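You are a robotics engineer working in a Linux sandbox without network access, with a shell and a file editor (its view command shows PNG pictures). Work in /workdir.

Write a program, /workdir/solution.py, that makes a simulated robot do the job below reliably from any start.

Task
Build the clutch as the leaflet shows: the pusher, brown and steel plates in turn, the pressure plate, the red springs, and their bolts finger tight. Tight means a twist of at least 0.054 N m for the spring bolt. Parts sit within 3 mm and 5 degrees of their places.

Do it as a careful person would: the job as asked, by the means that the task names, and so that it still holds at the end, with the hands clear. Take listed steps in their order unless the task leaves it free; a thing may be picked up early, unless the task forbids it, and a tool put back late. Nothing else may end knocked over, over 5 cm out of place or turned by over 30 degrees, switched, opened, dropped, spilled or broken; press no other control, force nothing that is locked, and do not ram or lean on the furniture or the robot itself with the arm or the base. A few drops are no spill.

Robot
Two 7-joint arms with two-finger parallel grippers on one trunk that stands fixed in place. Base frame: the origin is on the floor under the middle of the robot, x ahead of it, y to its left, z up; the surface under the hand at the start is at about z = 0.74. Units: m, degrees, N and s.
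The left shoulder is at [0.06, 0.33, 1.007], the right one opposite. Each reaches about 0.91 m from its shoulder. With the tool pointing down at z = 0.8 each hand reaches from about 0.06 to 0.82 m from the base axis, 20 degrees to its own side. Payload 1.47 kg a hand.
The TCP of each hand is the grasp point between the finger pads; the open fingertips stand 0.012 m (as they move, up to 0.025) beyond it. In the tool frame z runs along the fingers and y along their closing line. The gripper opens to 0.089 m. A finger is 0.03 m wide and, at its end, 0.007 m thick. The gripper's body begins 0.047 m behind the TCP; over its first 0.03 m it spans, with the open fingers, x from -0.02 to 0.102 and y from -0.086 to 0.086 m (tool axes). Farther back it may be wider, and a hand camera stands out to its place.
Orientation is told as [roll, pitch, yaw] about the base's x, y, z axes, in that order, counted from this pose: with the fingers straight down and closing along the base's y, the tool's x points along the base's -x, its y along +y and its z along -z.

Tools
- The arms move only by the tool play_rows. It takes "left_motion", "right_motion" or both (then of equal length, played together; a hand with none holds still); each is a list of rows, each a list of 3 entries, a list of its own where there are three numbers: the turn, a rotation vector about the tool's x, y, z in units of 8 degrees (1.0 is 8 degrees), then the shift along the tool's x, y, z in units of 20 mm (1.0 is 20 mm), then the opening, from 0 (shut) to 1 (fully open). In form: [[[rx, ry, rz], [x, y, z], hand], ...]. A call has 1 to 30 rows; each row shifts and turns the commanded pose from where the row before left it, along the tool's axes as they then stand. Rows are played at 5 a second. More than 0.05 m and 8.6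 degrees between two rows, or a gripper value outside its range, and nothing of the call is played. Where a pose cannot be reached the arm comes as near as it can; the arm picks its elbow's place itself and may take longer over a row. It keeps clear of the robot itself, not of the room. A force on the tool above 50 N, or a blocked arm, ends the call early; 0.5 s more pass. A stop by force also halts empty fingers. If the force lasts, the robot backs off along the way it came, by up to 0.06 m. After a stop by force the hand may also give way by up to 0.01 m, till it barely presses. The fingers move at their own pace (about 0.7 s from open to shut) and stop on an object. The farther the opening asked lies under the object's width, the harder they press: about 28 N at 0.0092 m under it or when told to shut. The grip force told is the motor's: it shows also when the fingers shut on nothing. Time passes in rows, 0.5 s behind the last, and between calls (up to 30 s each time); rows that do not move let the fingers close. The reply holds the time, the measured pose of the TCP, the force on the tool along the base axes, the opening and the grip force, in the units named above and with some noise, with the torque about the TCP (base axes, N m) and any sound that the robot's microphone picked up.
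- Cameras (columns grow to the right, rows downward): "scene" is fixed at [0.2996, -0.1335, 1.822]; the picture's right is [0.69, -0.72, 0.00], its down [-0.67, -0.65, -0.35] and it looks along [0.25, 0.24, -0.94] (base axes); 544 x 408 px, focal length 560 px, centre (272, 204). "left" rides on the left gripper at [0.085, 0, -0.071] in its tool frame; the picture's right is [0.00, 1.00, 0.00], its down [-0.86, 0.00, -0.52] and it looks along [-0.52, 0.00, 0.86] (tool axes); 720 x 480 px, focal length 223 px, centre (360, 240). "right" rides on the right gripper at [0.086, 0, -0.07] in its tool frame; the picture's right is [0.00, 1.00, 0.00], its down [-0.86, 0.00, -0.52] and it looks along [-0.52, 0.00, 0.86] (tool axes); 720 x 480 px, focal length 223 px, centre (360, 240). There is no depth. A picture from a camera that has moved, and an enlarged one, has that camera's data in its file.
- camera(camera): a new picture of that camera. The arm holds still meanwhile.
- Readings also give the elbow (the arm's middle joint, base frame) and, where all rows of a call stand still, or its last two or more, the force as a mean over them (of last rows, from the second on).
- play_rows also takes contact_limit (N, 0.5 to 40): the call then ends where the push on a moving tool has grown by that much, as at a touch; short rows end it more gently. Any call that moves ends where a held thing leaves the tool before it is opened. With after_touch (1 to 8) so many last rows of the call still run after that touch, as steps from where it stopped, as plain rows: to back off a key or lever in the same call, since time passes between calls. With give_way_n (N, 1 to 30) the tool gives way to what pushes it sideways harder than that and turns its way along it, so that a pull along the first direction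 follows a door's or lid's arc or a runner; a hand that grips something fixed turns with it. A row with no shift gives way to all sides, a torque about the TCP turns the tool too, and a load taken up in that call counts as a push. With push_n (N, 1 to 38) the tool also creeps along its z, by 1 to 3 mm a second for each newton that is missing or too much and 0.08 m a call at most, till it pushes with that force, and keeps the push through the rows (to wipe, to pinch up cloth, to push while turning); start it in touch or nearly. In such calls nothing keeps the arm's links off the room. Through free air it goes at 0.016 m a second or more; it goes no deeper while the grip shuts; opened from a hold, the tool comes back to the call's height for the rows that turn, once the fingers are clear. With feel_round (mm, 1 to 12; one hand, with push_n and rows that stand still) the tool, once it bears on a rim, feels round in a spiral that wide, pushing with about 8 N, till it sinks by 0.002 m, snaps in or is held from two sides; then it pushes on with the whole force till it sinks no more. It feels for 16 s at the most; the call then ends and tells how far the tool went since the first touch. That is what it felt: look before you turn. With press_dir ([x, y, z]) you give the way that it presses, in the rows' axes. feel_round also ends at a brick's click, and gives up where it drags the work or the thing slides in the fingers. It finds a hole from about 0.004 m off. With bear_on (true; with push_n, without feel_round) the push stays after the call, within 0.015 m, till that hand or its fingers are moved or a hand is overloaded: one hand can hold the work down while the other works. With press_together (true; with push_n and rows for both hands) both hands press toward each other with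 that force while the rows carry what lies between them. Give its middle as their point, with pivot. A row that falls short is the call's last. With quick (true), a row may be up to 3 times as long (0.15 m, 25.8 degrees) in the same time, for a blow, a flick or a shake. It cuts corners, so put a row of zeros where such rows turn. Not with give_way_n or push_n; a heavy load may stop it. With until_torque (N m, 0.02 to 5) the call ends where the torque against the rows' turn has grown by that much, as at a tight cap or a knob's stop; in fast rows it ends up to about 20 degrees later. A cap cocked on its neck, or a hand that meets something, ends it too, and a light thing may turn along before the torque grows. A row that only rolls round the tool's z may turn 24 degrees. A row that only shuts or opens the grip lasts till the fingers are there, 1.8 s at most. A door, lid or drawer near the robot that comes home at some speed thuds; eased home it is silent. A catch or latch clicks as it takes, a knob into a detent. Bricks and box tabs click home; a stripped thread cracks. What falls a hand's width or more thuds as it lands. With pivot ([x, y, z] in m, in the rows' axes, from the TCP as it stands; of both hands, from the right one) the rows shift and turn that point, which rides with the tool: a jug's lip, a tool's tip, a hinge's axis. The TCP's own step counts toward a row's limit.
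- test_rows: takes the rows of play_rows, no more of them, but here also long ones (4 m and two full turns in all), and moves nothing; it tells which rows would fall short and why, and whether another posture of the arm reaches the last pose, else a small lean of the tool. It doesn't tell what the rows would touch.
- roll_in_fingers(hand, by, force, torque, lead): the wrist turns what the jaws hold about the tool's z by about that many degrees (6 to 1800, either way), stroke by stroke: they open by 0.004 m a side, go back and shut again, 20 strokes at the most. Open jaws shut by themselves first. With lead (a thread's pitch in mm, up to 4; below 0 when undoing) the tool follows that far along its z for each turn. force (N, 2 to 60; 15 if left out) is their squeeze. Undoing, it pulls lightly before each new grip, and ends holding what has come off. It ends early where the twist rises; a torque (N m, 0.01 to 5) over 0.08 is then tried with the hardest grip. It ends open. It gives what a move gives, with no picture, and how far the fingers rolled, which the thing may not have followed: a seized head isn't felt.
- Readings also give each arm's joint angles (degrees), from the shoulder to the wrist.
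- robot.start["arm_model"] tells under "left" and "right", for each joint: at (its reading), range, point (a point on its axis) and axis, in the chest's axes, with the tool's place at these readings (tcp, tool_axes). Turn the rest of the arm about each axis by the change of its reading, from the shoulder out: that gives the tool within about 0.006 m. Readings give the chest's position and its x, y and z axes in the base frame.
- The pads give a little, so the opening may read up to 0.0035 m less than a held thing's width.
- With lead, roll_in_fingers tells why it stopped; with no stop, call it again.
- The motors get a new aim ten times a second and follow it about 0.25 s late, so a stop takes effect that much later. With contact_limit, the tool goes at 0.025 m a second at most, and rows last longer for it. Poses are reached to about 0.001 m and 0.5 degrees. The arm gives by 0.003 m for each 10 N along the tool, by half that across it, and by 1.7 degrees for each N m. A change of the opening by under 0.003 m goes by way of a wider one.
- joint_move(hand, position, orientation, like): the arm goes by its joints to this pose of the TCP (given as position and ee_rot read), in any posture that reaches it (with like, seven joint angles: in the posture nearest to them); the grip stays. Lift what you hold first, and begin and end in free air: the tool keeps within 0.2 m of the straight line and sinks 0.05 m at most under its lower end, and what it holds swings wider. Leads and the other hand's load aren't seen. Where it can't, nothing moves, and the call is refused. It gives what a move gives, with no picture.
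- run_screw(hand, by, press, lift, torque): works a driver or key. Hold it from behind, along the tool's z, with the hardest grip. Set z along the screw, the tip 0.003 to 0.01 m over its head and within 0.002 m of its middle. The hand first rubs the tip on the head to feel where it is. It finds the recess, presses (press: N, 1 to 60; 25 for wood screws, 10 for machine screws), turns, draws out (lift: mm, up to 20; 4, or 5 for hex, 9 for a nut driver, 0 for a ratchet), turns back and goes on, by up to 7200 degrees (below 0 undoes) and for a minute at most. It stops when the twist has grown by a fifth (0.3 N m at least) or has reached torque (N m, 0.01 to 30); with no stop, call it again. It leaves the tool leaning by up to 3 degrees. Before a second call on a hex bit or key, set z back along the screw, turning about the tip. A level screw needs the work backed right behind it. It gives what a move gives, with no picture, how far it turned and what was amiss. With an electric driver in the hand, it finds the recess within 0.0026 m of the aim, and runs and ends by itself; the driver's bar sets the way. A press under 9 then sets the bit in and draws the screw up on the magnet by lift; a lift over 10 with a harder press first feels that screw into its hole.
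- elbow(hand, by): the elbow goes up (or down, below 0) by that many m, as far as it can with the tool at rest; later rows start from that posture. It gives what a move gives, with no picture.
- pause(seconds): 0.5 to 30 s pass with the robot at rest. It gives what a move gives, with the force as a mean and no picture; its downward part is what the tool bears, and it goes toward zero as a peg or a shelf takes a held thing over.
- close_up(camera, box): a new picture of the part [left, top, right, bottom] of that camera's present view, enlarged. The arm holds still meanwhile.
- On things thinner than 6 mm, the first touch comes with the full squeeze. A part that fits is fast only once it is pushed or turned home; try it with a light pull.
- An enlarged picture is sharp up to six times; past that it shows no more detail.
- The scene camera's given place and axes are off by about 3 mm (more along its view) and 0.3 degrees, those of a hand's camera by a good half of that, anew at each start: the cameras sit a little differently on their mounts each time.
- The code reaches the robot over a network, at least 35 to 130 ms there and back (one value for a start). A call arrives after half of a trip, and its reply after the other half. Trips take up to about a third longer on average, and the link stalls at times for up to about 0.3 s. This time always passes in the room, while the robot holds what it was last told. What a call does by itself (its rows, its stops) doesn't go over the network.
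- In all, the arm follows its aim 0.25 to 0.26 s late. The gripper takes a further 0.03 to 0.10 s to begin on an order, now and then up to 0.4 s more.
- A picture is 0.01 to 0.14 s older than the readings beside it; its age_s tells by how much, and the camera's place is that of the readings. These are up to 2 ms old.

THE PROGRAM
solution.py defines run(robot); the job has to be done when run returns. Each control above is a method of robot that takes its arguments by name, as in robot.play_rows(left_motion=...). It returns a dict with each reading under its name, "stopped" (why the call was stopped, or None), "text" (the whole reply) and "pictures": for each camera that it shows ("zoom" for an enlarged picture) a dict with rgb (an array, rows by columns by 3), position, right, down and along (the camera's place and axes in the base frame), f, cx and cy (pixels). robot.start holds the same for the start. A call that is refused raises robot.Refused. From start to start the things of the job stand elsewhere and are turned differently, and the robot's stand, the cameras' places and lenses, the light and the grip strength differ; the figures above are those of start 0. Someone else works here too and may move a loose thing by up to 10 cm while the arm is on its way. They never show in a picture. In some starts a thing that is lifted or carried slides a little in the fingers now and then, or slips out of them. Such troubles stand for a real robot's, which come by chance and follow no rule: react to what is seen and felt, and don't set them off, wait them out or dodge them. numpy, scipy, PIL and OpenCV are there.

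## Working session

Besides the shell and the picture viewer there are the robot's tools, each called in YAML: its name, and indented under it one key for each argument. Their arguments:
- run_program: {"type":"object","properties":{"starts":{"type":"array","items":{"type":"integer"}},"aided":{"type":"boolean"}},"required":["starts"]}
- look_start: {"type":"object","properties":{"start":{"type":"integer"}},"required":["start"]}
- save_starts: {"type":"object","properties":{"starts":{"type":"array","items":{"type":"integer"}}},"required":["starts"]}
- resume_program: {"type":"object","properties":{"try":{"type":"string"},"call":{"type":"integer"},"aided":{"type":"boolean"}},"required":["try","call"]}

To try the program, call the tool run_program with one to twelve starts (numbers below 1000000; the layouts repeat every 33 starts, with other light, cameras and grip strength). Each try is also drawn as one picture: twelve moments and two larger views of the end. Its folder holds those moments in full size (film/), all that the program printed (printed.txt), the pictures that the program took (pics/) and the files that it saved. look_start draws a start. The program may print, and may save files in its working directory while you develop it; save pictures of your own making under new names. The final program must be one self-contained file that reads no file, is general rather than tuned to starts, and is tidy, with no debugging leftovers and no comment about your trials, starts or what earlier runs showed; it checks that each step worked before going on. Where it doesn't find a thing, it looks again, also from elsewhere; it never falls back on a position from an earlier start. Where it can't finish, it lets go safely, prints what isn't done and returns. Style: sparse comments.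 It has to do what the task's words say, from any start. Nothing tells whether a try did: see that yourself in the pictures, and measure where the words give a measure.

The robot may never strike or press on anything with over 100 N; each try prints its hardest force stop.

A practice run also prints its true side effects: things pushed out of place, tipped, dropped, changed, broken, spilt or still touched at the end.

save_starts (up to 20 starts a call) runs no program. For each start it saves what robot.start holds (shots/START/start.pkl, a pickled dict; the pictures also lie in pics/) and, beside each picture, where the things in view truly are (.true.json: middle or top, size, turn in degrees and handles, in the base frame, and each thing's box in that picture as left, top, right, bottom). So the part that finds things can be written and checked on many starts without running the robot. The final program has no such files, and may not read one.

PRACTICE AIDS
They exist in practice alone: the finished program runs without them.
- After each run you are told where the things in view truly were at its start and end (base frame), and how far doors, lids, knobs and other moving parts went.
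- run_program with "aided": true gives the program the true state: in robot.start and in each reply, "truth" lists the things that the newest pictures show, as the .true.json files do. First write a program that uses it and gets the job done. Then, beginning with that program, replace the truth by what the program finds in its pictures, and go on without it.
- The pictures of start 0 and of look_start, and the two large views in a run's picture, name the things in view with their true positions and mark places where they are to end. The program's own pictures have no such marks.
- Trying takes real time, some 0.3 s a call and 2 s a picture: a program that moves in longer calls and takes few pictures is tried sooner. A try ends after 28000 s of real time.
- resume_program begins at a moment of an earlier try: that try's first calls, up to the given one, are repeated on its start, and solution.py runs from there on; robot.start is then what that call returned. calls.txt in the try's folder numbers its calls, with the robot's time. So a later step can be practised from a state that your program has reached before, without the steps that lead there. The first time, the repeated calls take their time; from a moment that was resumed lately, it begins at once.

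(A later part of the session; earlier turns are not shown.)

View /workdir/v/m.png

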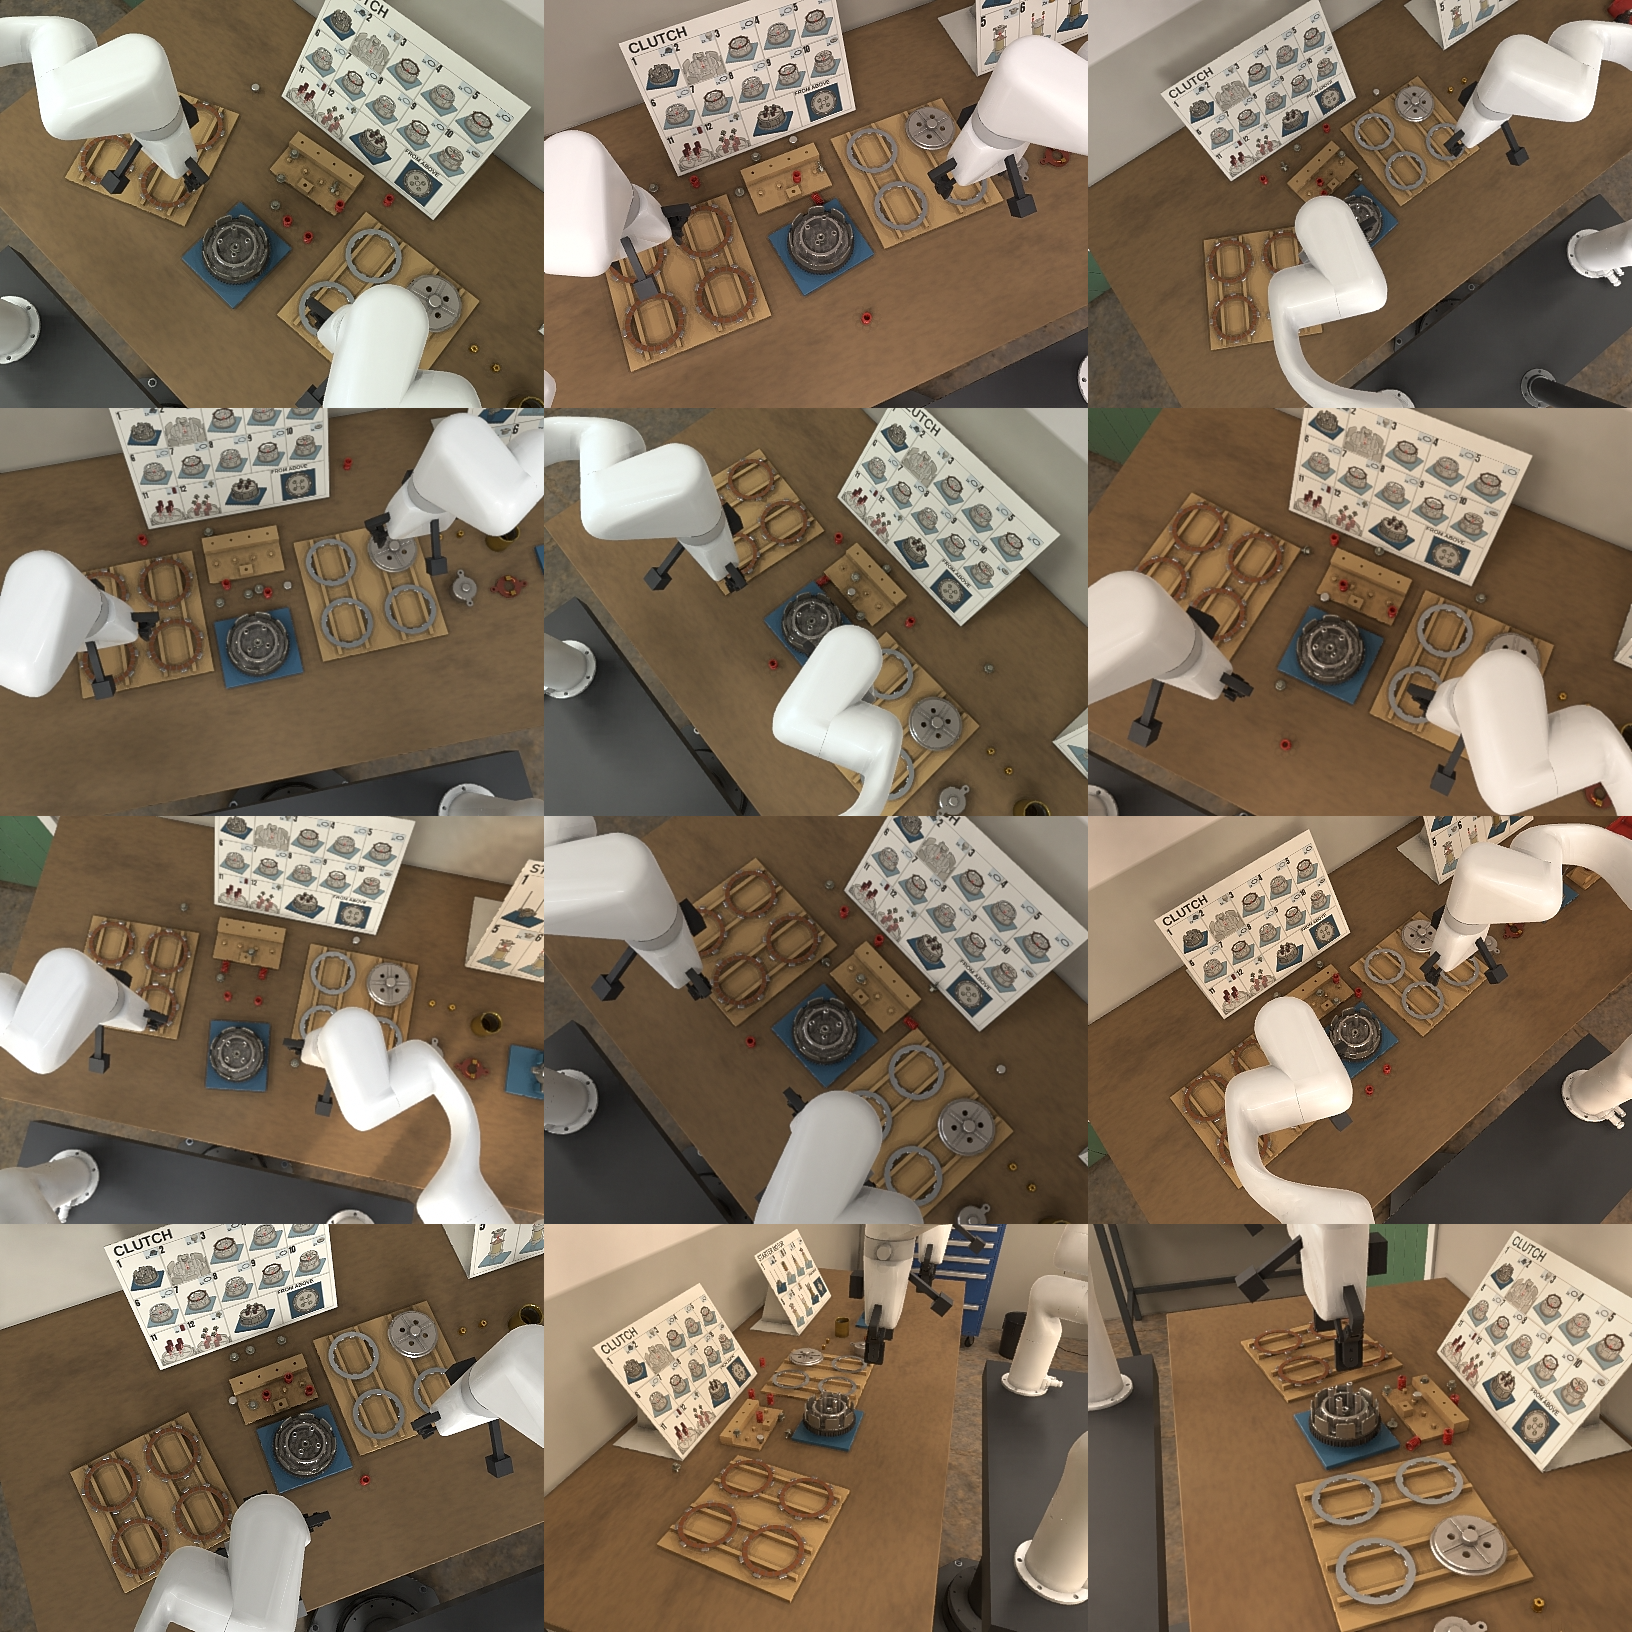

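```bash
cd /workdir; cat > truth.py <<'E'
import json,glob
def things(s):
    out={}
    for f in glob.glob(f'/workdir/shots/{s}/pics/*.true.json'):
        for t in json.load(open(f))['things']:
            out[(t['name'],tuple(t['centre']))]=t
    return sorted(out.values(), key=lambda t:t['name'])
E
python3 - <<'E'
from truth import *
import pickle
for s in range(33):
    d=pickle.load(open(f'shots/{s}/start.pkl','rb'))
    print('==',s, d['left_position'], d['left_ee_rot'], d['right_position'], d['right_ee_rot'], d['chest position'], d['chest axes'][0], [round(float(x),2) for x in d['pictures']['scene']['position']], round(d['pictures']['scene']['f']),round(d['pictures']['left']['f']))
    T=things(s)
    for n in sorted(set(t['name'] for t in T)):
        print('  ',n[:14], ' '.join(f"({t['centre'][0]:.2f},{t['centre'][1]:.2f},{t['foot_top_z'][0]:.3f}|{t['yaw']:.0f}" + (f" T{t['tilt']}" if t['tilt'] else '')+")" for t in T if t['name']==n))
E
```

```text
== 0 [0.4587, 0.2302, 1.0204] [0.0, 0.0, 0.0] [0.4342, -0.1597, 1.019] [0.0, 0.0, 0.0] [0.0, -0.0, 1.0069] [1.0, 0.0004, 0.0] [0.3, -0.13, 1.82] 560 223
   clutch basket (0.47,0.12,0.740|180)
   clutch pusher (0.76,0.35,0.740|-86)
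   clutch spring (0.58,0.09,0.740|64) (0.68,0.04,0.748|126) (0.76,-0.03,0.740|117) (0.58,0.04,0.740|5)
   friction plate (0.42,0.45,0.760|-69) (0.47,0.32,0.760|-60) (0.55,0.51,0.760|-83) (0.60,0.37,0.760|-64)
   pressure plate (0.65,-0.22,0.760|-78)
   spring bolt (0.70,0.07,0.741|-115 T119) (0.70,0.18,0.748|-160)
   steel plate (0.50,-0.09,0.760|-81) (0.51,-0.23,0.760|-92) (0.64,-0.08,0.760|-76)
== 1 [0.5361, 0.3333, 1.016] [0.0, 0.0, 0.1] [0.4345, -0.1593, 1.041] [0.0, 0.0, 0.0] [0.0, 0.0002, 1.0069] [1.0, 0.0004, 0.0] [0.19, 0.2, 1.78] 541 223
   clutch basket (0.52,0.05,0.740|-82)
   clutch pusher (0.76,0.01,0.740|-16)
   clutch spring (0.75,0.24,0.740|60) (0.35,0.03,0.740|77) (0.67,0.04,0.748|90) (0.61,0.02,0.737|99 T90)
   friction plate (0.50,0.40,0.760|-91) (0.49,0.26,0.760|-82) (0.64,0.40,0.760|-105) (0.64,0.26,0.760|-86)
   pressure plate (0.66,-0.27,0.760|-81)
   spring bolt (0.69,0.16,0.740|-106 T180) (0.77,0.33,0.740|-54)
   steel plate (0.53,-0.13,0.760|-84) (0.52,-0.27,0.760|-95) (0.67,-0.13,0.760|-79)
== 2 [0.4086, 0.2173, 1.078] [0.0, 0.0, 0.1] [0.4413, -0.1392, 1.0636] [0.0, 0.0, 0.0] [-0.0001, -0.0001, 1.007] [1.0, 0.0004, 0.0] [0.3, 0.24, 1.86] 432 223
   clutch basket (0.48,0.11,0.740|-84)
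   clutch pusher (0.76,-0.15,0.740|-18)
   clutch spring (0.60,0.14,0.748|-155) (0.63,0.13,0.748|100) (0.73,0.25,0.740|75) (0.75,0.03,0.740|-140)
   friction plate (0.47,0.50,0.760|-118) (0.41,0.38,0.760|-109) (0.60,0.43,0.760|-132) (0.53,0.31,0.760|-113)
   pressure plate (0.66,-0.21,0.760|-80)
   spring bolt (0.59,0.04,0.733|-115 T119) (0.75,0.12,0.740|37)
   steel plate (0.52,-0.07,0.760|-83) (0.52,-0.21,0.760|-94) (0.66,-0.07,0.760|-78)
== 3 [0.4773, 0.2401, 1.0153] [0.0, -0.1, 0.1] [0.568, -0.269, 0.9986] [0.0, -0.1, 0.0] [0.0001, -0.0, 1.0069] [1.0, 0.0004, 0.0] [0.26, 0.03, 1.8] 504 223
   clutch basket (0.47,0.02,0.740|91)
   clutch pusher (0.59,-0.07,0.740|126)
   clutch spring (0.62,0.06,0.740|-51) (0.58,-0.03,0.740|-68) (0.76,0.23,0.740|-27) (0.86,-0.27,0.740|-53)
   friction plate (0.50,0.33,0.760|-89) (0.51,0.18,0.760|-80) (0.64,0.33,0.760|-103) (0.65,0.19,0.760|-84)
   pressure plate (0.63,-0.32,0.760|-78)
   spring bolt (0.58,0.08,0.740|161) (0.60,-0.01,0.740|147 T180)
   steel plate (0.48,-0.18,0.760|-81) (0.49,-0.32,0.760|-92) (0.62,-0.17,0.760|-76)
== 4 [0.4277, 0.1762, 1.0535] [0.0, 0.0, 0.0] [0.4499, -0.109, 1.0028] [0.0, 0.0, 0.0] [-0.0002, -0.0, 1.007] [1.0, 0.0, 0.0] [0.34, -0.18, 1.83] 507 223
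   clutch basket (0.53,0.06,0.740|-90)
   clutch pusher (0.64,0.06,0.754|90)
   clutch spring (0.71,0.18,0.740|171) (0.62,0.13,0.737|-95 T90) (0.41,0.05,0.740|2) (0.70,-0.07,0.740|84)
   friction plate (0.51,0.44,0.760|-94) (0.50,0.30,0.760|-85) (0.65,0.43,0.760|-108) (0.64,0.29,0.760|-89)
   pressure plate (0.59,-0.27,0.760|-78)
   spring bolt (0.63,0.01,0.740|-74) (0.74,0.06,0.740|-115)
   steel plate (0.44,-0.13,0.760|-81) (0.45,-0.27,0.760|-92) (0.58,-0.12,0.760|-76)
== 5 [0.3617, 0.15, 1.0873] [0.0, 0.0, 0.0] [0.4631, -0.1897, 1.0107] [0.0, 0.0, 0.0] [-0.0, -0.0001, 1.007] [1.0, 0.0004, 0.0] [0.31, -0.1, 1.82] 560 223
   clutch basket (0.53,0.06,0.740|-90)
   clutch pusher (0.63,0.12,0.740|113)
   clutch spring (0.66,0.10,0.748|-151) (0.33,0.06,0.740|158) (0.75,0.16,0.740|-86) (0.65,-0.01,0.748|57)
   friction plate (0.51,0.44,0.760|-94) (0.50,0.30,0.760|-85) (0.65,0.43,0.760|-108) (0.64,0.29,0.760|-89)
   pressure plate (0.66,-0.27,0.760|-80)
   spring bolt (0.43,0.12,0.740|-19) (0.77,0.07,0.740|16 T180)
   steel plate (0.52,-0.12,0.760|-83) (0.52,-0.27,0.760|-94) (0.66,-0.12,0.760|-78)
== 6 [0.4215, 0.1913, 1.0499] [0.0, 0.0, 0.0] [0.4288, -0.174, 1.0173] [0.0, 0.0, 0.0] [0.0001, 0.0001, 1.007] [1.0, 0.0004, 0.0] [0.33, -0.09, 1.87] 462 223
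   clutch basket (0.42,0.01,0.740|-172)
   clutch pusher (0.76,-0.22,0.740|97)
   clutch spring (0.56,-0.01,0.740|-69) (0.55,0.07,0.740|42) (0.63,0.09,0.737|90 T90) (0.63,-0.01,0.737|87 T90)
   friction plate (0.48,0.38,0.760|-88) (0.49,0.24,0.760|-79) (0.62,0.38,0.760|-102) (0.63,0.24,0.760|-83)
   pressure plate (0.66,-0.32,0.760|-80)
   spring bolt (0.59,0.10,0.740|1) (0.67,0.03,0.751|180 T4)
   steel plate (0.52,-0.17,0.760|-83) (0.52,-0.32,0.760|-94) (0.66,-0.17,0.760|-78)
== 7 [0.3858, 0.2556, 1.0832] [0.0, 0.0, 0.0] [0.3842, -0.0755, 1.0805] [0.0, 0.0, 0.0] [0.0001, 0.0001, 1.0071] [1.0, 0.0004, 0.0] [0.35, -0.08, 1.82] 543 223
   clutch basket (0.54,0.10,0.740|-89)
   clutch pusher (0.76,-0.18,0.740|17)
   clutch spring (0.69,0.00,0.737|-6 T70) (0.74,0.28,0.740|173) (0.41,0.18,0.740|-40) (0.76,0.18,0.740|180)
   friction plate (0.48,0.44,0.760|-90) (0.48,0.30,0.760|-81) (0.62,0.44,0.760|-104) (0.62,0.30,0.760|-85)
   pressure plate (0.62,-0.22,0.760|-80)
   spring bolt (0.67,0.14,0.748|120) (0.64,0.22,0.733|-48 T119)
   steel plate (0.48,-0.08,0.760|-83) (0.48,-0.22,0.760|-94) (0.62,-0.08,0.760|-78)
== 8 [0.414, 0.2067, 1.0524] [0.0, 0.0, 0.0] [0.4363, -0.1544, 1.0535] [0.0, -0.1, 0.0] [0.0, 0.0001, 1.007] [1.0, 0.0004, 0.0] [0.19, 0.28, 1.81] 457 223
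   clutch basket (0.53,0.01,0.740|-90)
   clutch pusher (0.68,0.09,0.748|-61)
   clutch spring (0.42,0.00,0.740|-136) (0.62,-0.08,0.740|-71) (0.40,0.07,0.740|-144) (0.69,-0.06,0.748|3)
   friction plate (0.49,0.37,0.760|-88) (0.50,0.23,0.760|-79) (0.63,0.37,0.760|-102) (0.64,0.23,0.760|-83)
   pressure plate (0.65,-0.32,0.760|-76)
   spring bolt (0.68,0.00,0.748|58) (0.64,-0.02,0.748|-132)
   steel plate (0.50,-0.19,0.760|-79) (0.51,-0.33,0.760|-90) (0.64,-0.18,0.760|-74)
== 9 [0.4043, 0.2252, 1.0588] [0.0, 0.0, 0.1] [0.4803, -0.1032, 1.0505] [0.0, 0.0, 0.0] [-0.0002, -0.0001, 1.0071] [1.0, 0.0004, 0.0] [0.39, 0.23, 1.85] 532 223
   clutch basket (0.56,0.09,0.740|-90)
   clutch pusher (0.71,0.20,0.740|148)
   clutch spring (0.67,0.04,0.748|79) (0.69,0.13,0.748|91) (0.71,0.07,0.748|-177) (0.46,0.00,0.740|-100)
   friction plate (0.48,0.48,0.760|-82) (0.51,0.34,0.760|-73) (0.62,0.50,0.760|-96) (0.64,0.36,0.760|-77)
   pressure plate (0.72,-0.22,0.760|-80)
   spring bolt (0.80,0.17,0.740|-176) (0.80,0.06,0.740|30)
   steel plate (0.57,-0.08,0.760|-83) (0.58,-0.22,0.760|-94) (0.71,-0.08,0.760|-78)
== 10 [0.4191, 0.1962, 1.0596] [0.0, 0.0, 0.0] [0.3734, -0.1173, 1.0798] [0.0, 0.0, 0.0] [0.0001, -0.0001, 1.0072] [1.0, 0.0004, 0.0] [0.32, 0.88, 1.38] 421 223
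   clutch basket (0.55,0.04,0.740|-90)
   clutch pusher (0.68,0.17,0.748|-169)
   clutch spring (0.73,-0.02,0.740|102) (0.79,-0.02,0.740|133) (0.72,0.08,0.748|92) (0.84,-0.21,0.740|115)
   friction plate (0.54,0.45,0.760|-97) (0.52,0.31,0.760|-88) (0.67,0.43,0.760|-111) (0.66,0.29,0.760|-92)
   pressure plate (0.71,-0.27,0.760|-80)
   spring bolt (0.74,0.16,0.751|14 T5) (0.83,0.30,0.740|173)
   steel plate (0.57,-0.12,0.760|-83) (0.57,-0.27,0.760|-94) (0.71,-0.12,0.760|-78)
== 11 [0.4896, 0.213, 1.0019] [0.0, 0.0, 0.0] [0.4402, -0.1428, 1.0495] [0.0, 0.0, 0.0] [-0.0, -0.0, 1.007] [1.0, 0.0004, 0.0] [0.29, -0.69, 1.36] 527 223
   clutch basket (0.50,0.05,0.740|-82)
   clutch pusher (0.66,0.09,0.748|20)
   clutch spring (0.73,0.06,0.740|-97) (0.61,-0.02,0.737|-58 T90) (0.67,-0.03,0.740|-27) (0.65,0.15,0.748|-72)
   friction plate (0.44,0.40,0.760|-78) (0.47,0.26,0.760|-69) (0.58,0.42,0.760|-92) (0.61,0.29,0.760|-73)
   pressure plate (0.59,-0.27,0.760|-80)
   spring bolt (0.70,0.13,0.752|95) (0.75,0.12,0.740|18)
   steel plate (0.45,-0.13,0.760|-83) (0.45,-0.27,0.760|-94) (0.59,-0.13,0.760|-78)
== 12 [0.4635, 0.2649, 1.0133] [0.0, 0.0, 0.0] [0.3809, -0.0912, 1.0992] [0.0, 0.0, 0.0] [-0.0, 0.0002, 1.007] [1.0, 0.0, 0.0] [0.31, -0.04, 1.83] 539 223
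   clutch basket (0.49,0.07,0.740|174)
   clutch pusher (0.63,0.04,0.740|108)
   clutch spring (0.62,-0.04,0.737|-45 T90) (0.75,-0.10,0.740|11) (0.67,0.04,0.748|90) (0.75,0.05,0.740|-69)
   friction plate (0.45,0.39,0.760|-88) (0.46,0.25,0.760|-79) (0.59,0.40,0.760|-102) (0.59,0.26,0.760|-83)
   pressure plate (0.64,-0.27,0.760|-75)
   spring bolt (0.72,0.12,0.752|90) (0.61,0.15,0.740|-130)
   steel plate (0.49,-0.14,0.760|-78) (0.51,-0.28,0.760|-89) (0.63,-0.13,0.760|-73)
== 13 [0.4144, 0.206, 1.0496] [0.0, 0.0, 0.0] [0.4309, -0.1685, 1.0573] [0.0, -0.1, 0.0] [0.0001, -0.0001, 1.0069] [1.0, 0.0004, 0.0] [0.32, -0.13, 1.84] 526 223
   clutch basket (0.51,0.01,0.740|-169)
   clutch pusher (0.68,-0.07,0.748|76)
   clutch spring (0.64,0.06,0.748|149) (0.75,-0.03,0.740|-69) (0.62,-0.03,0.737|-91 T90) (0.32,-0.02,0.740|139)
   friction plate (0.45,0.37,0.760|-78) (0.48,0.23,0.760|-69) (0.59,0.40,0.760|-92) (0.62,0.26,0.760|-73)
   pressure plate (0.67,-0.32,0.760|-84)
   spring bolt (0.76,0.04,0.740|17) (0.73,0.09,0.751|165 T5)
   steel plate (0.54,-0.17,0.760|-87) (0.53,-0.31,0.760|-98) (0.68,-0.18,0.760|-82)
== 14 [0.409, 0.2167, 1.066] [0.0, 0.0, 0.1] [0.4243, -0.1849, 1.0526] [0.0, -0.1, 0.0] [0.0001, 0.0, 1.007] [1.0, 0.0004, 0.0] [0.33, -0.16, 1.81] 560 223
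   clutch basket (0.53,0.06,0.740|-90)
   clutch pusher (0.76,0.35,0.740|121)
   clutch spring (0.77,0.31,0.740|-75) (0.41,0.11,0.740|-98) (0.61,0.09,0.739|41 T64) (0.62,0.14,0.740|97)
   friction plate (0.52,0.39,0.760|-90) (0.52,0.24,0.760|-81) (0.66,0.39,0.760|-104) (0.66,0.24,0.760|-85)
   pressure plate (0.69,-0.26,0.760|-77)
   spring bolt (0.43,0.19,0.740|-50) (0.68,0.08,0.744|-10 T23)
   steel plate (0.54,-0.13,0.760|-80) (0.55,-0.27,0.760|-91) (0.68,-0.12,0.760|-75)
== 15 [0.4095, 0.2152, 1.0343] [0.0, -0.1, 0.1] [0.3792, -0.0978, 1.0752] [0.0, 0.0, 0.0] [-0.0, 0.0, 1.007] [1.0, 0.0004, 0.0] [0.36, 0.17, 1.84] 555 223
   clutch basket (0.53,0.11,0.740|-90)
   clutch pusher (0.68,0.14,0.748|76)
   clutch spring (0.40,0.18,0.740|-100) (0.68,0.02,0.740|-76) (0.76,0.04,0.740|-174) (0.76,0.12,0.740|-175)
   friction plate (0.48,0.45,0.760|-86) (0.49,0.31,0.760|-77) (0.62,0.46,0.760|-100) (0.63,0.32,0.760|-81)
   pressure plate (0.66,-0.21,0.760|-80)
   spring bolt (0.76,0.24,0.740|-159) (0.70,0.09,0.751|178 T4)
   steel plate (0.52,-0.07,0.760|-83) (0.52,-0.21,0.760|-94) (0.66,-0.07,0.760|-78)
== 16 [0.4449, 0.1278, 1.0302] [0.0, 0.0, 0.0] [0.367, -0.1367, 1.0901] [0.0, 0.0, 0.0] [0.0002, 0.0001, 1.0069] [1.0, 0.0004, 0.0] [0.32, 0.11, 1.86] 529 223
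   clutch basket (0.49,0.01,0.740|-88)
   clutch pusher (0.76,-0.09,0.740|109)
   clutch spring (0.65,0.05,0.748|45) (0.60,0.08,0.740|-8) (0.67,-0.01,0.748|90) (0.76,0.14,0.740|74)
   friction plate (0.50,0.37,0.760|-88) (0.51,0.23,0.760|-79) (0.64,0.37,0.760|-102) (0.65,0.23,0.760|-83)
   pressure plate (0.69,-0.33,0.760|-83)
   spring bolt (0.76,-0.01,0.740|116) (0.72,0.03,0.752|90)
   steel plate (0.55,-0.18,0.760|-86) (0.55,-0.32,0.760|-97) (0.69,-0.19,0.760|-81)
== 17 [0.4113, 0.2121, 1.0299] [0.0, 0.0, 0.0] [0.4382, -0.1495, 1.059] [0.0, -0.1, 0.0] [-0.0002, -0.0, 1.0071] [1.0, 0.0004, 0.0] [0.23, 0.13, 1.8] 523 223
   clutch basket (0.54,0.07,0.740|-88)
   clutch pusher (0.76,-0.07,0.740|13)
   clutch spring (0.64,-0.02,0.748|30) (0.68,0.14,0.748|-147) (0.76,0.17,0.740|3) (0.44,0.18,0.740|164)
   friction plate (0.55,0.42,0.760|-90) (0.55,0.28,0.760|-81) (0.69,0.42,0.760|-104) (0.69,0.28,0.760|-85)
   pressure plate (0.65,-0.28,0.760|-85)
   spring bolt (0.66,0.10,0.748|-102) (0.72,0.08,0.752|90)
   steel plate (0.52,-0.13,0.760|-88) (0.51,-0.27,0.760|-99) (0.66,-0.14,0.760|-83)
== 18 [0.4664, 0.2075, 1.0182] [0.0, 0.0, 0.0] [0.4358, -0.1566, 1.0648] [0.0, -0.1, 0.0] [0.0, -0.0, 1.0071] [1.0, 0.0004, 0.0] [0.33, 0.12, 1.84] 550 223
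   clutch basket (0.53,0.06,0.740|-90)
   clutch pusher (0.43,-0.03,0.740|-81)
   clutch spring (0.68,-0.02,0.748|-31) (0.80,0.27,0.740|-103) (0.62,0.08,0.740|109) (0.75,0.03,0.740|-177)
   friction plate (0.44,0.42,0.760|-97) (0.42,0.28,0.760|-88) (0.57,0.40,0.760|-111) (0.56,0.26,0.760|-92)
   pressure plate (0.69,-0.28,0.760|-80)
   spring bolt (0.42,0.15,0.740|-22) (0.63,0.13,0.740|122)
   steel plate (0.55,-0.14,0.760|-83) (0.55,-0.28,0.760|-94) (0.69,-0.14,0.760|-78)
== 19 [0.3743, 0.1153, 1.0829] [0.0, 0.0, 0.0] [0.4549, -0.2398, 0.9982] [0.0, 0.0, 0.0] [-0.0002, -0.0, 1.0069] [1.0, 0.0004, 0.0] [0.15, 0.24, 2.12] 560 223
   clutch basket (0.58,0.01,0.740|-90)
   clutch pusher (0.81,-0.02,0.740|171)
   clutch spring (0.76,0.15,0.740|100) (0.69,0.04,0.748|38) (0.78,-0.09,0.740|-124) (0.69,-0.04,0.748|0)
   friction plate (0.42,0.35,0.760|-71) (0.47,0.22,0.760|-62) (0.56,0.40,0.760|-85) (0.60,0.26,0.760|-66)
   pressure plate (0.57,-0.33,0.760|-89)
   spring bolt (0.72,0.04,0.748|176) (0.72,-0.04,0.743|-166 T23)
   steel plate (0.46,-0.17,0.760|-92) (0.43,-0.30,0.760|-103) (0.59,-0.19,0.760|-87)
== 20 [0.3609, 0.1518, 1.0827] [0.0, 0.0, 0.0] [0.4238, -0.1862, 1.0368] [0.0, 0.0, 0.1] [-0.0001, 0.0002, 1.0071] [1.0, 0.0004, 0.0] [0.31, 0.1, 1.83] 549 223
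   clutch basket (0.51,0.01,0.740|-98)
   clutch pusher (0.43,-0.17,0.740|-17)
   clutch spring (0.62,-0.08,0.737|-3 T90) (0.71,-0.08,0.740|21) (0.66,0.01,0.748|86) (0.73,0.07,0.740|67)
   friction plate (0.44,0.35,0.760|-92) (0.43,0.21,0.760|-83) (0.58,0.35,0.760|-106) (0.57,0.21,0.760|-87)
   pressure plate (0.66,-0.32,0.760|-80)
   spring bolt (0.75,-0.01,0.740|106) (0.76,0.21,0.740|-14)
   steel plate (0.52,-0.17,0.760|-83) (0.52,-0.32,0.760|-94) (0.66,-0.17,0.760|-78)
== 21 [0.4504, 0.1068, 1.0346] [0.0, 0.0, 0.0] [0.4089, -0.2166, 1.0901] [0.0, 0.0, 0.1] [0.0, -0.0001, 1.007] [1.0, 0.0004, 0.0] [0.35, -0.24, 1.84] 517 223
   clutch basket (0.52,-0.07,0.740|0)
   clutch pusher (0.77,-0.06,0.740|16 T180)
   clutch spring (0.36,0.17,0.740|-174) (0.67,-0.03,0.748|91) (0.38,-0.06,0.740|15) (0.35,0.05,0.740|-145)
   friction plate (0.52,0.28,0.760|-90) (0.52,0.14,0.760|-81) (0.66,0.28,0.760|-104) (0.66,0.14,0.760|-85)
   pressure plate (0.64,-0.38,0.760|-83)
   spring bolt (0.76,0.25,0.740|141) (0.76,0.18,0.740|94)
   steel plate (0.50,-0.23,0.760|-86) (0.49,-0.37,0.760|-97) (0.64,-0.24,0.760|-81)
== 22 [0.3872, 0.2531, 1.0855] [0.0, 0.0, 0.0] [0.4863, -0.104, 1.0289] [0.0, 0.0, 0.0] [0.0001, 0.0002, 1.0072] [1.0, 0.0004, 0.0] [0.34, 0.08, 1.86] 478 223
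   clutch basket (0.48,0.10,0.740|-86)
   clutch pusher (0.75,0.08,0.740|44)
   clutch spring (0.65,0.15,0.748|89) (0.67,0.21,0.740|-172) (0.77,-0.13,0.740|126) (0.65,0.03,0.748|89)
   friction plate (0.41,0.48,0.760|-106) (0.37,0.34,0.760|-97) (0.55,0.44,0.760|-120) (0.51,0.30,0.760|-101)
   pressure plate (0.65,-0.23,0.760|-82)
   spring bolt (0.76,0.13,0.740|-62) (0.77,-0.18,0.740|117)
   steel plate (0.51,-0.08,0.760|-85) (0.51,-0.22,0.760|-96) (0.65,-0.09,0.760|-80)
== 23 [0.3733, 0.1178, 1.0828] [0.0, 0.0, 0.0] [0.4217, -0.1908, 1.0405] [0.0, -0.1, 0.0] [-0.0001, -0.0001, 1.0069] [1.0, 0.0004, 0.0] [0.28, 0.22, 1.82] 443 223
   clutch basket (0.53,0.07,0.740|-88)
   clutch pusher (0.76,0.22,0.740|33)
   clutch spring (0.74,0.27,0.740|-89) (0.69,-0.03,0.740|-84) (0.75,-0.02,0.740|144) (0.43,0.07,0.740|66)
   friction plate (0.50,0.45,0.760|-105) (0.46,0.31,0.760|-96) (0.63,0.41,0.760|-119) (0.60,0.27,0.760|-100)
   pressure plate (0.63,-0.27,0.760|-77)
   spring bolt (0.64,0.14,0.748|160) (0.74,0.12,0.740|-47)
   steel plate (0.49,-0.14,0.760|-80) (0.49,-0.28,0.760|-91) (0.63,-0.13,0.760|-75)
== 24 [0.4101, 0.2145, 1.0588] [0.0, -0.1, 0.0] [0.3816, -0.0875, 1.0958] [0.0, 0.0, 0.0] [0.0, -0.0, 1.007] [1.0, 0.0, 0.0] [0.35, 0.06, 1.85] 546 223
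   clutch basket (0.53,0.06,0.740|-90)
   clutch pusher (0.43,-0.13,0.740|72)
   clutch spring (0.67,-0.02,0.748|-51) (0.40,0.07,0.740|-93) (0.75,-0.00,0.740|118) (0.76,-0.09,0.740|152)
   friction plate (0.43,0.41,0.760|-80) (0.46,0.28,0.760|-71) (0.57,0.44,0.760|-94) (0.59,0.30,0.760|-75)
   pressure plate (0.66,-0.27,0.760|-80)
   spring bolt (0.76,-0.14,0.740|6) (0.43,0.02,0.740|-154)
   steel plate (0.52,-0.12,0.760|-83) (0.52,-0.27,0.760|-94) (0.66,-0.12,0.760|-78)
== 25 [0.4544, 0.2813, 1.0473] [0.0, 0.0, 0.0] [0.4288, -0.1741, 0.9972] [0.0, 0.0, 0.0] [0.0, 0.0001, 1.0071] [1.0, 0.0004, 0.0] [0.32, 0.06, 1.83] 534 223
   clutch basket (0.53,0.06,0.740|-90)
   clutch pusher (0.76,-0.13,0.740|149)
   clutch spring (0.75,-0.08,0.740|157) (0.64,-0.00,0.748|125) (0.75,0.04,0.740|107) (0.40,0.06,0.740|58)
   friction plate (0.41,0.42,0.760|-80) (0.43,0.28,0.760|-71) (0.54,0.44,0.760|-94) (0.57,0.30,0.760|-75)
   pressure plate (0.60,-0.26,0.760|-76)
   spring bolt (0.63,0.13,0.735|-77 T31) (0.72,0.08,0.752|90)
   steel plate (0.45,-0.13,0.760|-79) (0.46,-0.27,0.760|-90) (0.59,-0.12,0.760|-74)
== 26 [0.3685, 0.1327, 1.0802] [0.0, 0.0, 0.0] [0.4091, -0.2167, 1.0927] [0.0, 0.0, 0.1] [0.0002, -0.0001, 1.0071] [1.0, 0.0004, 0.0] [0.33, 0.1, 1.82] 536 223
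   clutch basket (0.53,-0.04,0.740|-90)
   clutch pusher (0.42,-0.12,0.740|142)
   clutch spring (0.75,-0.03,0.740|-150) (0.75,-0.11,0.740|-178) (0.71,0.11,0.740|171) (0.41,-0.03,0.740|-73)
   friction plate (0.41,0.30,0.760|-89) (0.42,0.16,0.760|-80) (0.55,0.30,0.760|-103) (0.56,0.16,0.760|-84)
   pressure plate (0.66,-0.36,0.760|-80)
   spring bolt (0.63,0.02,0.740|-93) (0.75,0.10,0.740|92)
   steel plate (0.52,-0.23,0.760|-83) (0.52,-0.36,0.760|-94) (0.66,-0.23,0.760|-78)
== 27 [0.4089, 0.2167, 1.0887] [0.0, 0.0, 0.0] [0.4306, -0.1699, 1.0633] [0.0, -0.1, 0.0] [-0.0, -0.0002, 1.007] [1.0, 0.0004, 0.0] [0.34, -0.24, 1.79] 509 223
   clutch basket (0.46,0.04,0.740|-7)
   clutch pusher (0.67,0.13,0.748|-17)
   clutch spring (0.60,0.11,0.737|87 T90) (0.80,-0.20,0.740|109) (0.61,-0.04,0.737|-41 T90) (0.63,0.17,0.737|4 T90)
   friction plate (0.51,0.45,0.760|-99) (0.49,0.31,0.760|-90) (0.65,0.43,0.760|-113) (0.63,0.29,0.760|-94)
   pressure plate (0.64,-0.27,0.760|-84)
   spring bolt (0.77,0.06,0.733|-120 T119) (0.75,0.14,0.740|133)
   steel plate (0.50,-0.13,0.760|-87) (0.50,-0.27,0.760|-98) (0.64,-0.13,0.760|-82)
== 28 [0.3568, 0.1617, 1.0927] [0.0, 0.0, 0.0] [0.4388, -0.1475, 1.065] [0.0, -0.1, 0.0] [-0.0002, -0.0, 1.0069] [1.0, 0.0004, 0.0] [0.33, -0.21, 1.8] 560 223
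   clutch basket (0.51,0.06,0.740|-86)
   clutch pusher (0.60,0.05,0.740|-72 T180)
   clutch spring (0.68,0.00,0.748|32) (0.66,0.08,0.748|91) (0.64,-0.01,0.748|50) (0.75,0.16,0.740|26)
   friction plate (0.44,0.42,0.760|-102) (0.41,0.28,0.760|-93) (0.58,0.39,0.760|-116) (0.55,0.26,0.760|-97)
   pressure plate (0.66,-0.28,0.760|-83)
   spring bolt (0.75,-0.03,0.740|34) (0.62,0.15,0.740|-116)
   steel plate (0.53,-0.14,0.760|-86) (0.52,-0.28,0.760|-97) (0.67,-0.14,0.760|-81)
== 29 [0.4446, 0.2375, 1.0131] [0.0, 0.0, 0.1] [0.4534, -0.0927, 1.0003] [0.0, 0.0, 0.0] [-0.0001, 0.0001, 1.007] [1.0, 0.0004, 0.0] [0.4, -0.66, 1.44] 492 223
   clutch basket (0.58,0.12,0.740|-92)
   clutch pusher (0.69,0.04,0.748|-62)
   clutch spring (0.81,-0.07,0.740|-110) (0.71,0.09,0.748|137) (0.44,0.12,0.740|122) (0.46,0.19,0.740|80)
   friction plate (0.47,0.48,0.760|-103) (0.43,0.35,0.760|-94) (0.60,0.45,0.760|-117) (0.57,0.31,0.760|-98)
   pressure plate (0.69,-0.23,0.760|-85)
   spring bolt (0.77,0.17,0.752|90) (0.81,0.14,0.740|-5)
   steel plate (0.56,-0.07,0.760|-88) (0.55,-0.21,0.760|-99) (0.70,-0.09,0.760|-83)
== 30 [0.4389, 0.1467, 0.9978] [0.0, 0.0, 0.0] [0.4164, -0.2021, 1.031] [0.0, 0.0, 0.0] [-0.0001, -0.0002, 1.0071] [1.0, 0.0004, 0.0] [0.37, 0.03, 1.88] 524 223
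   clutch basket (0.58,0.01,0.740|-90)
   clutch pusher (0.69,0.01,0.754|90)
   clutch spring (0.67,0.06,0.740|-170) (0.66,-0.03,0.737|89 T59) (0.81,0.01,0.740|-37) (0.73,-0.06,0.748|1)
   friction plate (0.53,0.42,0.760|-113) (0.47,0.29,0.760|-104) (0.66,0.36,0.760|-127) (0.60,0.23,0.760|-108)
   pressure plate (0.75,-0.33,0.760|-79)
   spring bolt (0.47,0.09,0.740|-65) (0.69,-0.07,0.748|118)
   steel plate (0.60,-0.19,0.760|-82) (0.61,-0.33,0.760|-93) (0.74,-0.19,0.760|-77)
== 31 [0.3519, 0.1721, 1.1022] [0.0, 0.0, 0.0] [0.4242, -0.1847, 1.0822] [0.0, 0.0, 0.0] [0.0, -0.0001, 1.0072] [1.0, 0.0004, 0.0] [0.34, -0.14, 1.8] 560 223
   clutch basket (0.53,0.06,0.740|-90)
   clutch pusher (0.76,0.10,0.733|3 T66)
   clutch spring (0.78,0.30,0.740|-12) (0.79,-0.18,0.740|53) (0.67,0.05,0.748|85) (0.64,0.01,0.748|-49)
   friction plate (0.52,0.39,0.760|-90) (0.52,0.24,0.760|-81) (0.66,0.39,0.760|-104) (0.66,0.24,0.760|-85)
   pressure plate (0.66,-0.27,0.760|-80)
   spring bolt (0.66,0.11,0.748|-22) (0.43,0.16,0.740|12)
   steel plate (0.52,-0.14,0.760|-83) (0.52,-0.28,0.760|-94) (0.66,-0.13,0.760|-78)
== 32 [0.3903, 0.2486, 1.0627] [0.0, 0.0, 0.0] [0.4388, -0.1472, 1.0073] [0.0, 0.0, 0.0] [-0.0001, -0.0001, 1.007] [1.0, 0.0004, 0.0] [0.33, -0.08, 1.86] 516 223
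   clutch basket (0.44,0.06,0.740|-87)
   clutch pusher (0.66,-0.02,0.748|-177)
   clutch spring (0.60,0.08,0.740|-180) (0.76,-0.19,0.740|-167) (0.71,0.15,0.740|68) (0.64,0.14,0.748|136)
   friction plate (0.49,0.44,0.760|-90) (0.49,0.30,0.760|-81) (0.63,0.44,0.760|-104) (0.64,0.30,0.760|-85)
   pressure plate (0.66,-0.27,0.760|-80)
   spring bolt (0.61,-0.01,0.740|76) (0.60,0.14,0.740|93)
   steel plate (0.52,-0.12,0.760|-83) (0.52,-0.27,0.760|-94) (0.66,-0.12,0.760|-78)
```

```bash
cd /workdir; cat > solution.py <<'E'
import numpy as np
def run(robot):
    for box in ([70,0,190,90],[170,0,290,90],[200,0,320,90],[90,60,210,150],[190,55,310,145],[110,100,230,190],[190,130,310,220],[215,195,335,285]):
        r=robot.close_up(camera="scene", box=box)
        p=r["pictures"]["zoom"]
        print(p["rgb"].shape, {k:v for k,v in p.items() if k!="rgb"})
    print(r["text"])
    print([m for m in dir(robot) if not m.startswith('_')])
E
```

```text
(no output)
```

run_program:
  starts: [1]
  aided: true

```text
start 1: the program ran to its end; ended at 1 s after 8 calls; force stops 0; side effects: none; picture: runs/003_start1/film.png
truly, at the start (base frame, m): clutch basket middle [0.517, 0.053, 0.788], turned -82.0 degrees; friction plate middle [0.498, 0.403, 0.761], turned -91.0 degrees; friction plate middle [0.495, 0.263, 0.761], turned -82.0 degrees; friction plate middle [0.638, 0.399, 0.761], turned -105.0 degrees; friction plate middle [0.635, 0.259, 0.761], turned -86.0 degrees; steel plate middle [0.526, -0.131, 0.761], turned -84.0 degrees; steel plate middle [0.524, -0.271, 0.761], turned -95.0 degrees; steel plate middle [0.666, -0.133, 0.761], turned -79.0 degrees; pressure plate middle [0.664, -0.273, 0.771], turned -81.0 degrees; clutch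 pusher middle [0.759, 0.012, 0.751], turned -16.0 degrees; clutch spring middle [0.751, 0.241, 0.753], turned 60.0 degrees; clutch spring middle [0.346, 0.033, 0.753], turned 77.0 degrees; clutch spring middle [0.672, 0.04, 0.761], turned 90.0 degrees; clutch spring middle [0.612, 0.019, 0.748], turned 99.0 degrees; spring bolt middle [0.693, 0.162, 0.752], turned -106.0 degrees; spring bolt middle [0.772, 0.325, 0.752], turned -54.0 degrees
truly, at the end (base frame, m): clutch basket middle [0.517, 0.053, 0.788], turned -82.0 degrees; friction plate middle [0.498, 0.403, 0.761], turned -91.0 degrees; friction plate middle [0.495, 0.263, 0.761], turned -82.0 degrees; friction plate middle [0.638, 0.399, 0.761], turned -105.0 degrees; friction plate middle [0.635, 0.259, 0.761], turned -86.0 degrees; steel plate middle [0.526, -0.131, 0.761], turned -84.0 degrees; steel plate middle [0.524, -0.271, 0.761], turned -95.0 degrees; steel plate middle [0.666, -0.133, 0.761], turned -79.0 degrees; pressure plate middle [0.664, -0.273, 0.771], turned -81.0 degrees; clutch pusher middle [0.759, 0.012, 0.751], turned -16.0 degrees; clutch spring middle [0.751, 0.241, 0.753], turned 60.0 degrees; clutch spring middle [0.346, 0.033, 0.753], turned 77.0 degrees; clutch spring middle [0.672, 0.04, 0.761], turned 90.0 degrees; clutch spring middle [0.612, 0.019, 0.748], turned 99.0 degrees; spring bolt middle [0.693, 0.162, 0.752], turned -106.0 degrees; spring bolt middle [0.772, 0.325, 0.752], turned -54.0 degrees
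(408, 544, 3) {'position': array([0.1894, 0.1989, 1.7835]), 'right': array([-0.3996, -0.9167,  0.    ]), 'down': array([-0.8406,  0.3664, -0.3988]), 'along': array([ 0.3656, -0.1594, -0.917 ]), 'f': 2450.6, 'cx': 915.7, 'cy': 924.8, 'age_s': 0.076}
(408, 544, 3) {'position': array([0.1894, 0.1989, 1.7835]), 'right': array([-0.3996, -0.9167,  0.    ]), 'down': array([-0.8406,  0.3664, -0.3988]), 'along': array([ 0.3656, -0.1594, -0.917 ]), 'f': 2450.6, 'cx': 462.4, 'cy': 924.8, 'age_s': 0.089}
(408, 544, 3) {'position': array([0.1894, 0.1989, 1.7835]), 'right': array([-0.3996, -0.9167,  0.    ]), 'down': array([-0.8406,  0.3664, -0.3988]), 'along': array([ 0.3656, -0.1594, -0.917 ]), 'f': 2450.6, 'cx': 326.4, 'cy': 924.8, 'age_s': 0.083}
(408, 544, 3) {'position': array([0.1894, 0.1989, 1.7835]), 'right': array([-0.3996, -0.9167,  0.    ]), 'down': array([-0.8406,  0.3664, -0.3988]), 'along': array([ 0.3656, -0.1594, -0.917 ]), 'f': 2450.6, 'cx': 825.1, 'cy': 652.8, 'age_s': 0.076}
(408, 544, 3) {'position': array([0.1894, 0.1989, 1.7835]), 'right': array([-0.3996, -0.9167,  0.    ]), 'down': array([-0.8406,  0.3664, -0.3988]), 'along': array([ 0.3656, -0.1594, -0.917 ]), 'f': 2450.6, 'cx': 371.7, 'cy': 675.5, 'age_s': 0.07}
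(408, 544, 3) {'position': array([0.1894, 0.1989, 1.7835]), 'right': array([-0.3996, -0.9167,  0.    ]), 'down': array([-0.8406,  0.3664, -0.3988]), 'along': array([ 0.3656, -0.1594, -0.917 ]), 'f': 2450.6, 'cx': 734.4, 'cy': 471.5, 'age_s': 0.073}
(408, 544, 3) {'position': array([0.1894, 0.1989, 1.7835]), 'right': array([-0.3996, -0.9167,  0.    ]), 'down': array([-0.8406,  0.3664, -0.3988]), 'along': array([ 0.3656, -0.1594, -0.917 ]), 'f': 2450.6, 'cx': 371.7, 'cy': 335.5, 'age_s': 0.067}
(408, 544, 3) {'position': array([0.1894, 0.1989, 1.7835]), 'right': array([-0.3996, -0.9167,  0.    ]), 'down': array([-0.8406,  0.3664, -0.3988]), 'along': array([ 0.3656, -0.1594, -0.917 ]), 'f': 2450.6, 'cx': 258.4, 'cy': 40.8, 'age_s': 0.07}
4.53 times; it has an f, cx and cy of its own
['Refused', 'start']
```

```bash
cd /workdir; ls -R runs/003_start1; cat runs/003_start1/calls.txt; python3 - <<'E'
import cv2, numpy as np,glob
fs=sorted(glob.glob('runs/003_start1/pics/*zoom.png'))
ims=[cv2.imread(f) for f in fs]
cv2.imwrite('v/m.png', np.vstack([np.hstack(ims[r*3:r*3+3]) for r in range(2)]))
cv2.imwrite('v/m2.png', cv2.resize(np.hstack(ims[6:8]),None,fx=1.5,fy=1.5,interpolation=cv2.INTER_CUBIC))
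E
```

```text
runs/003_start1:
calls.txt
film
film.png
pics
printed.txt
solution.py

runs/003_start1/film:
00_0s.png
01_0s.png
02_0s.png
03_0s.png
04_0s.png
05_0s.png
06_1s.png
07_1s.png
08_1s.png
09_1s.png
10_1s.png
11_1s.png

runs/003_start1/pics:
000_left.json
000_left.png
000_right.json
000_right.png
000_scene.json
000_scene.png
001_zoom.json
001_zoom.png
002_zoom.json
002_zoom.png
003_zoom.json
003_zoom.png
004_zoom.json
004_zoom.png
005_zoom.json
005_zoom.png
006_zoom.json
006_zoom.png
007_zoom.json
007_zoom.png
008_zoom.json
008_zoom.png
1 0.1 s close_up
2 0.2 s close_up
3 0.2 s close_up
4 0.3 s close_up
5 0.3 s close_up
6 0.4 s close_up
7 0.5 s close_up
8 0.6 s close_up
```

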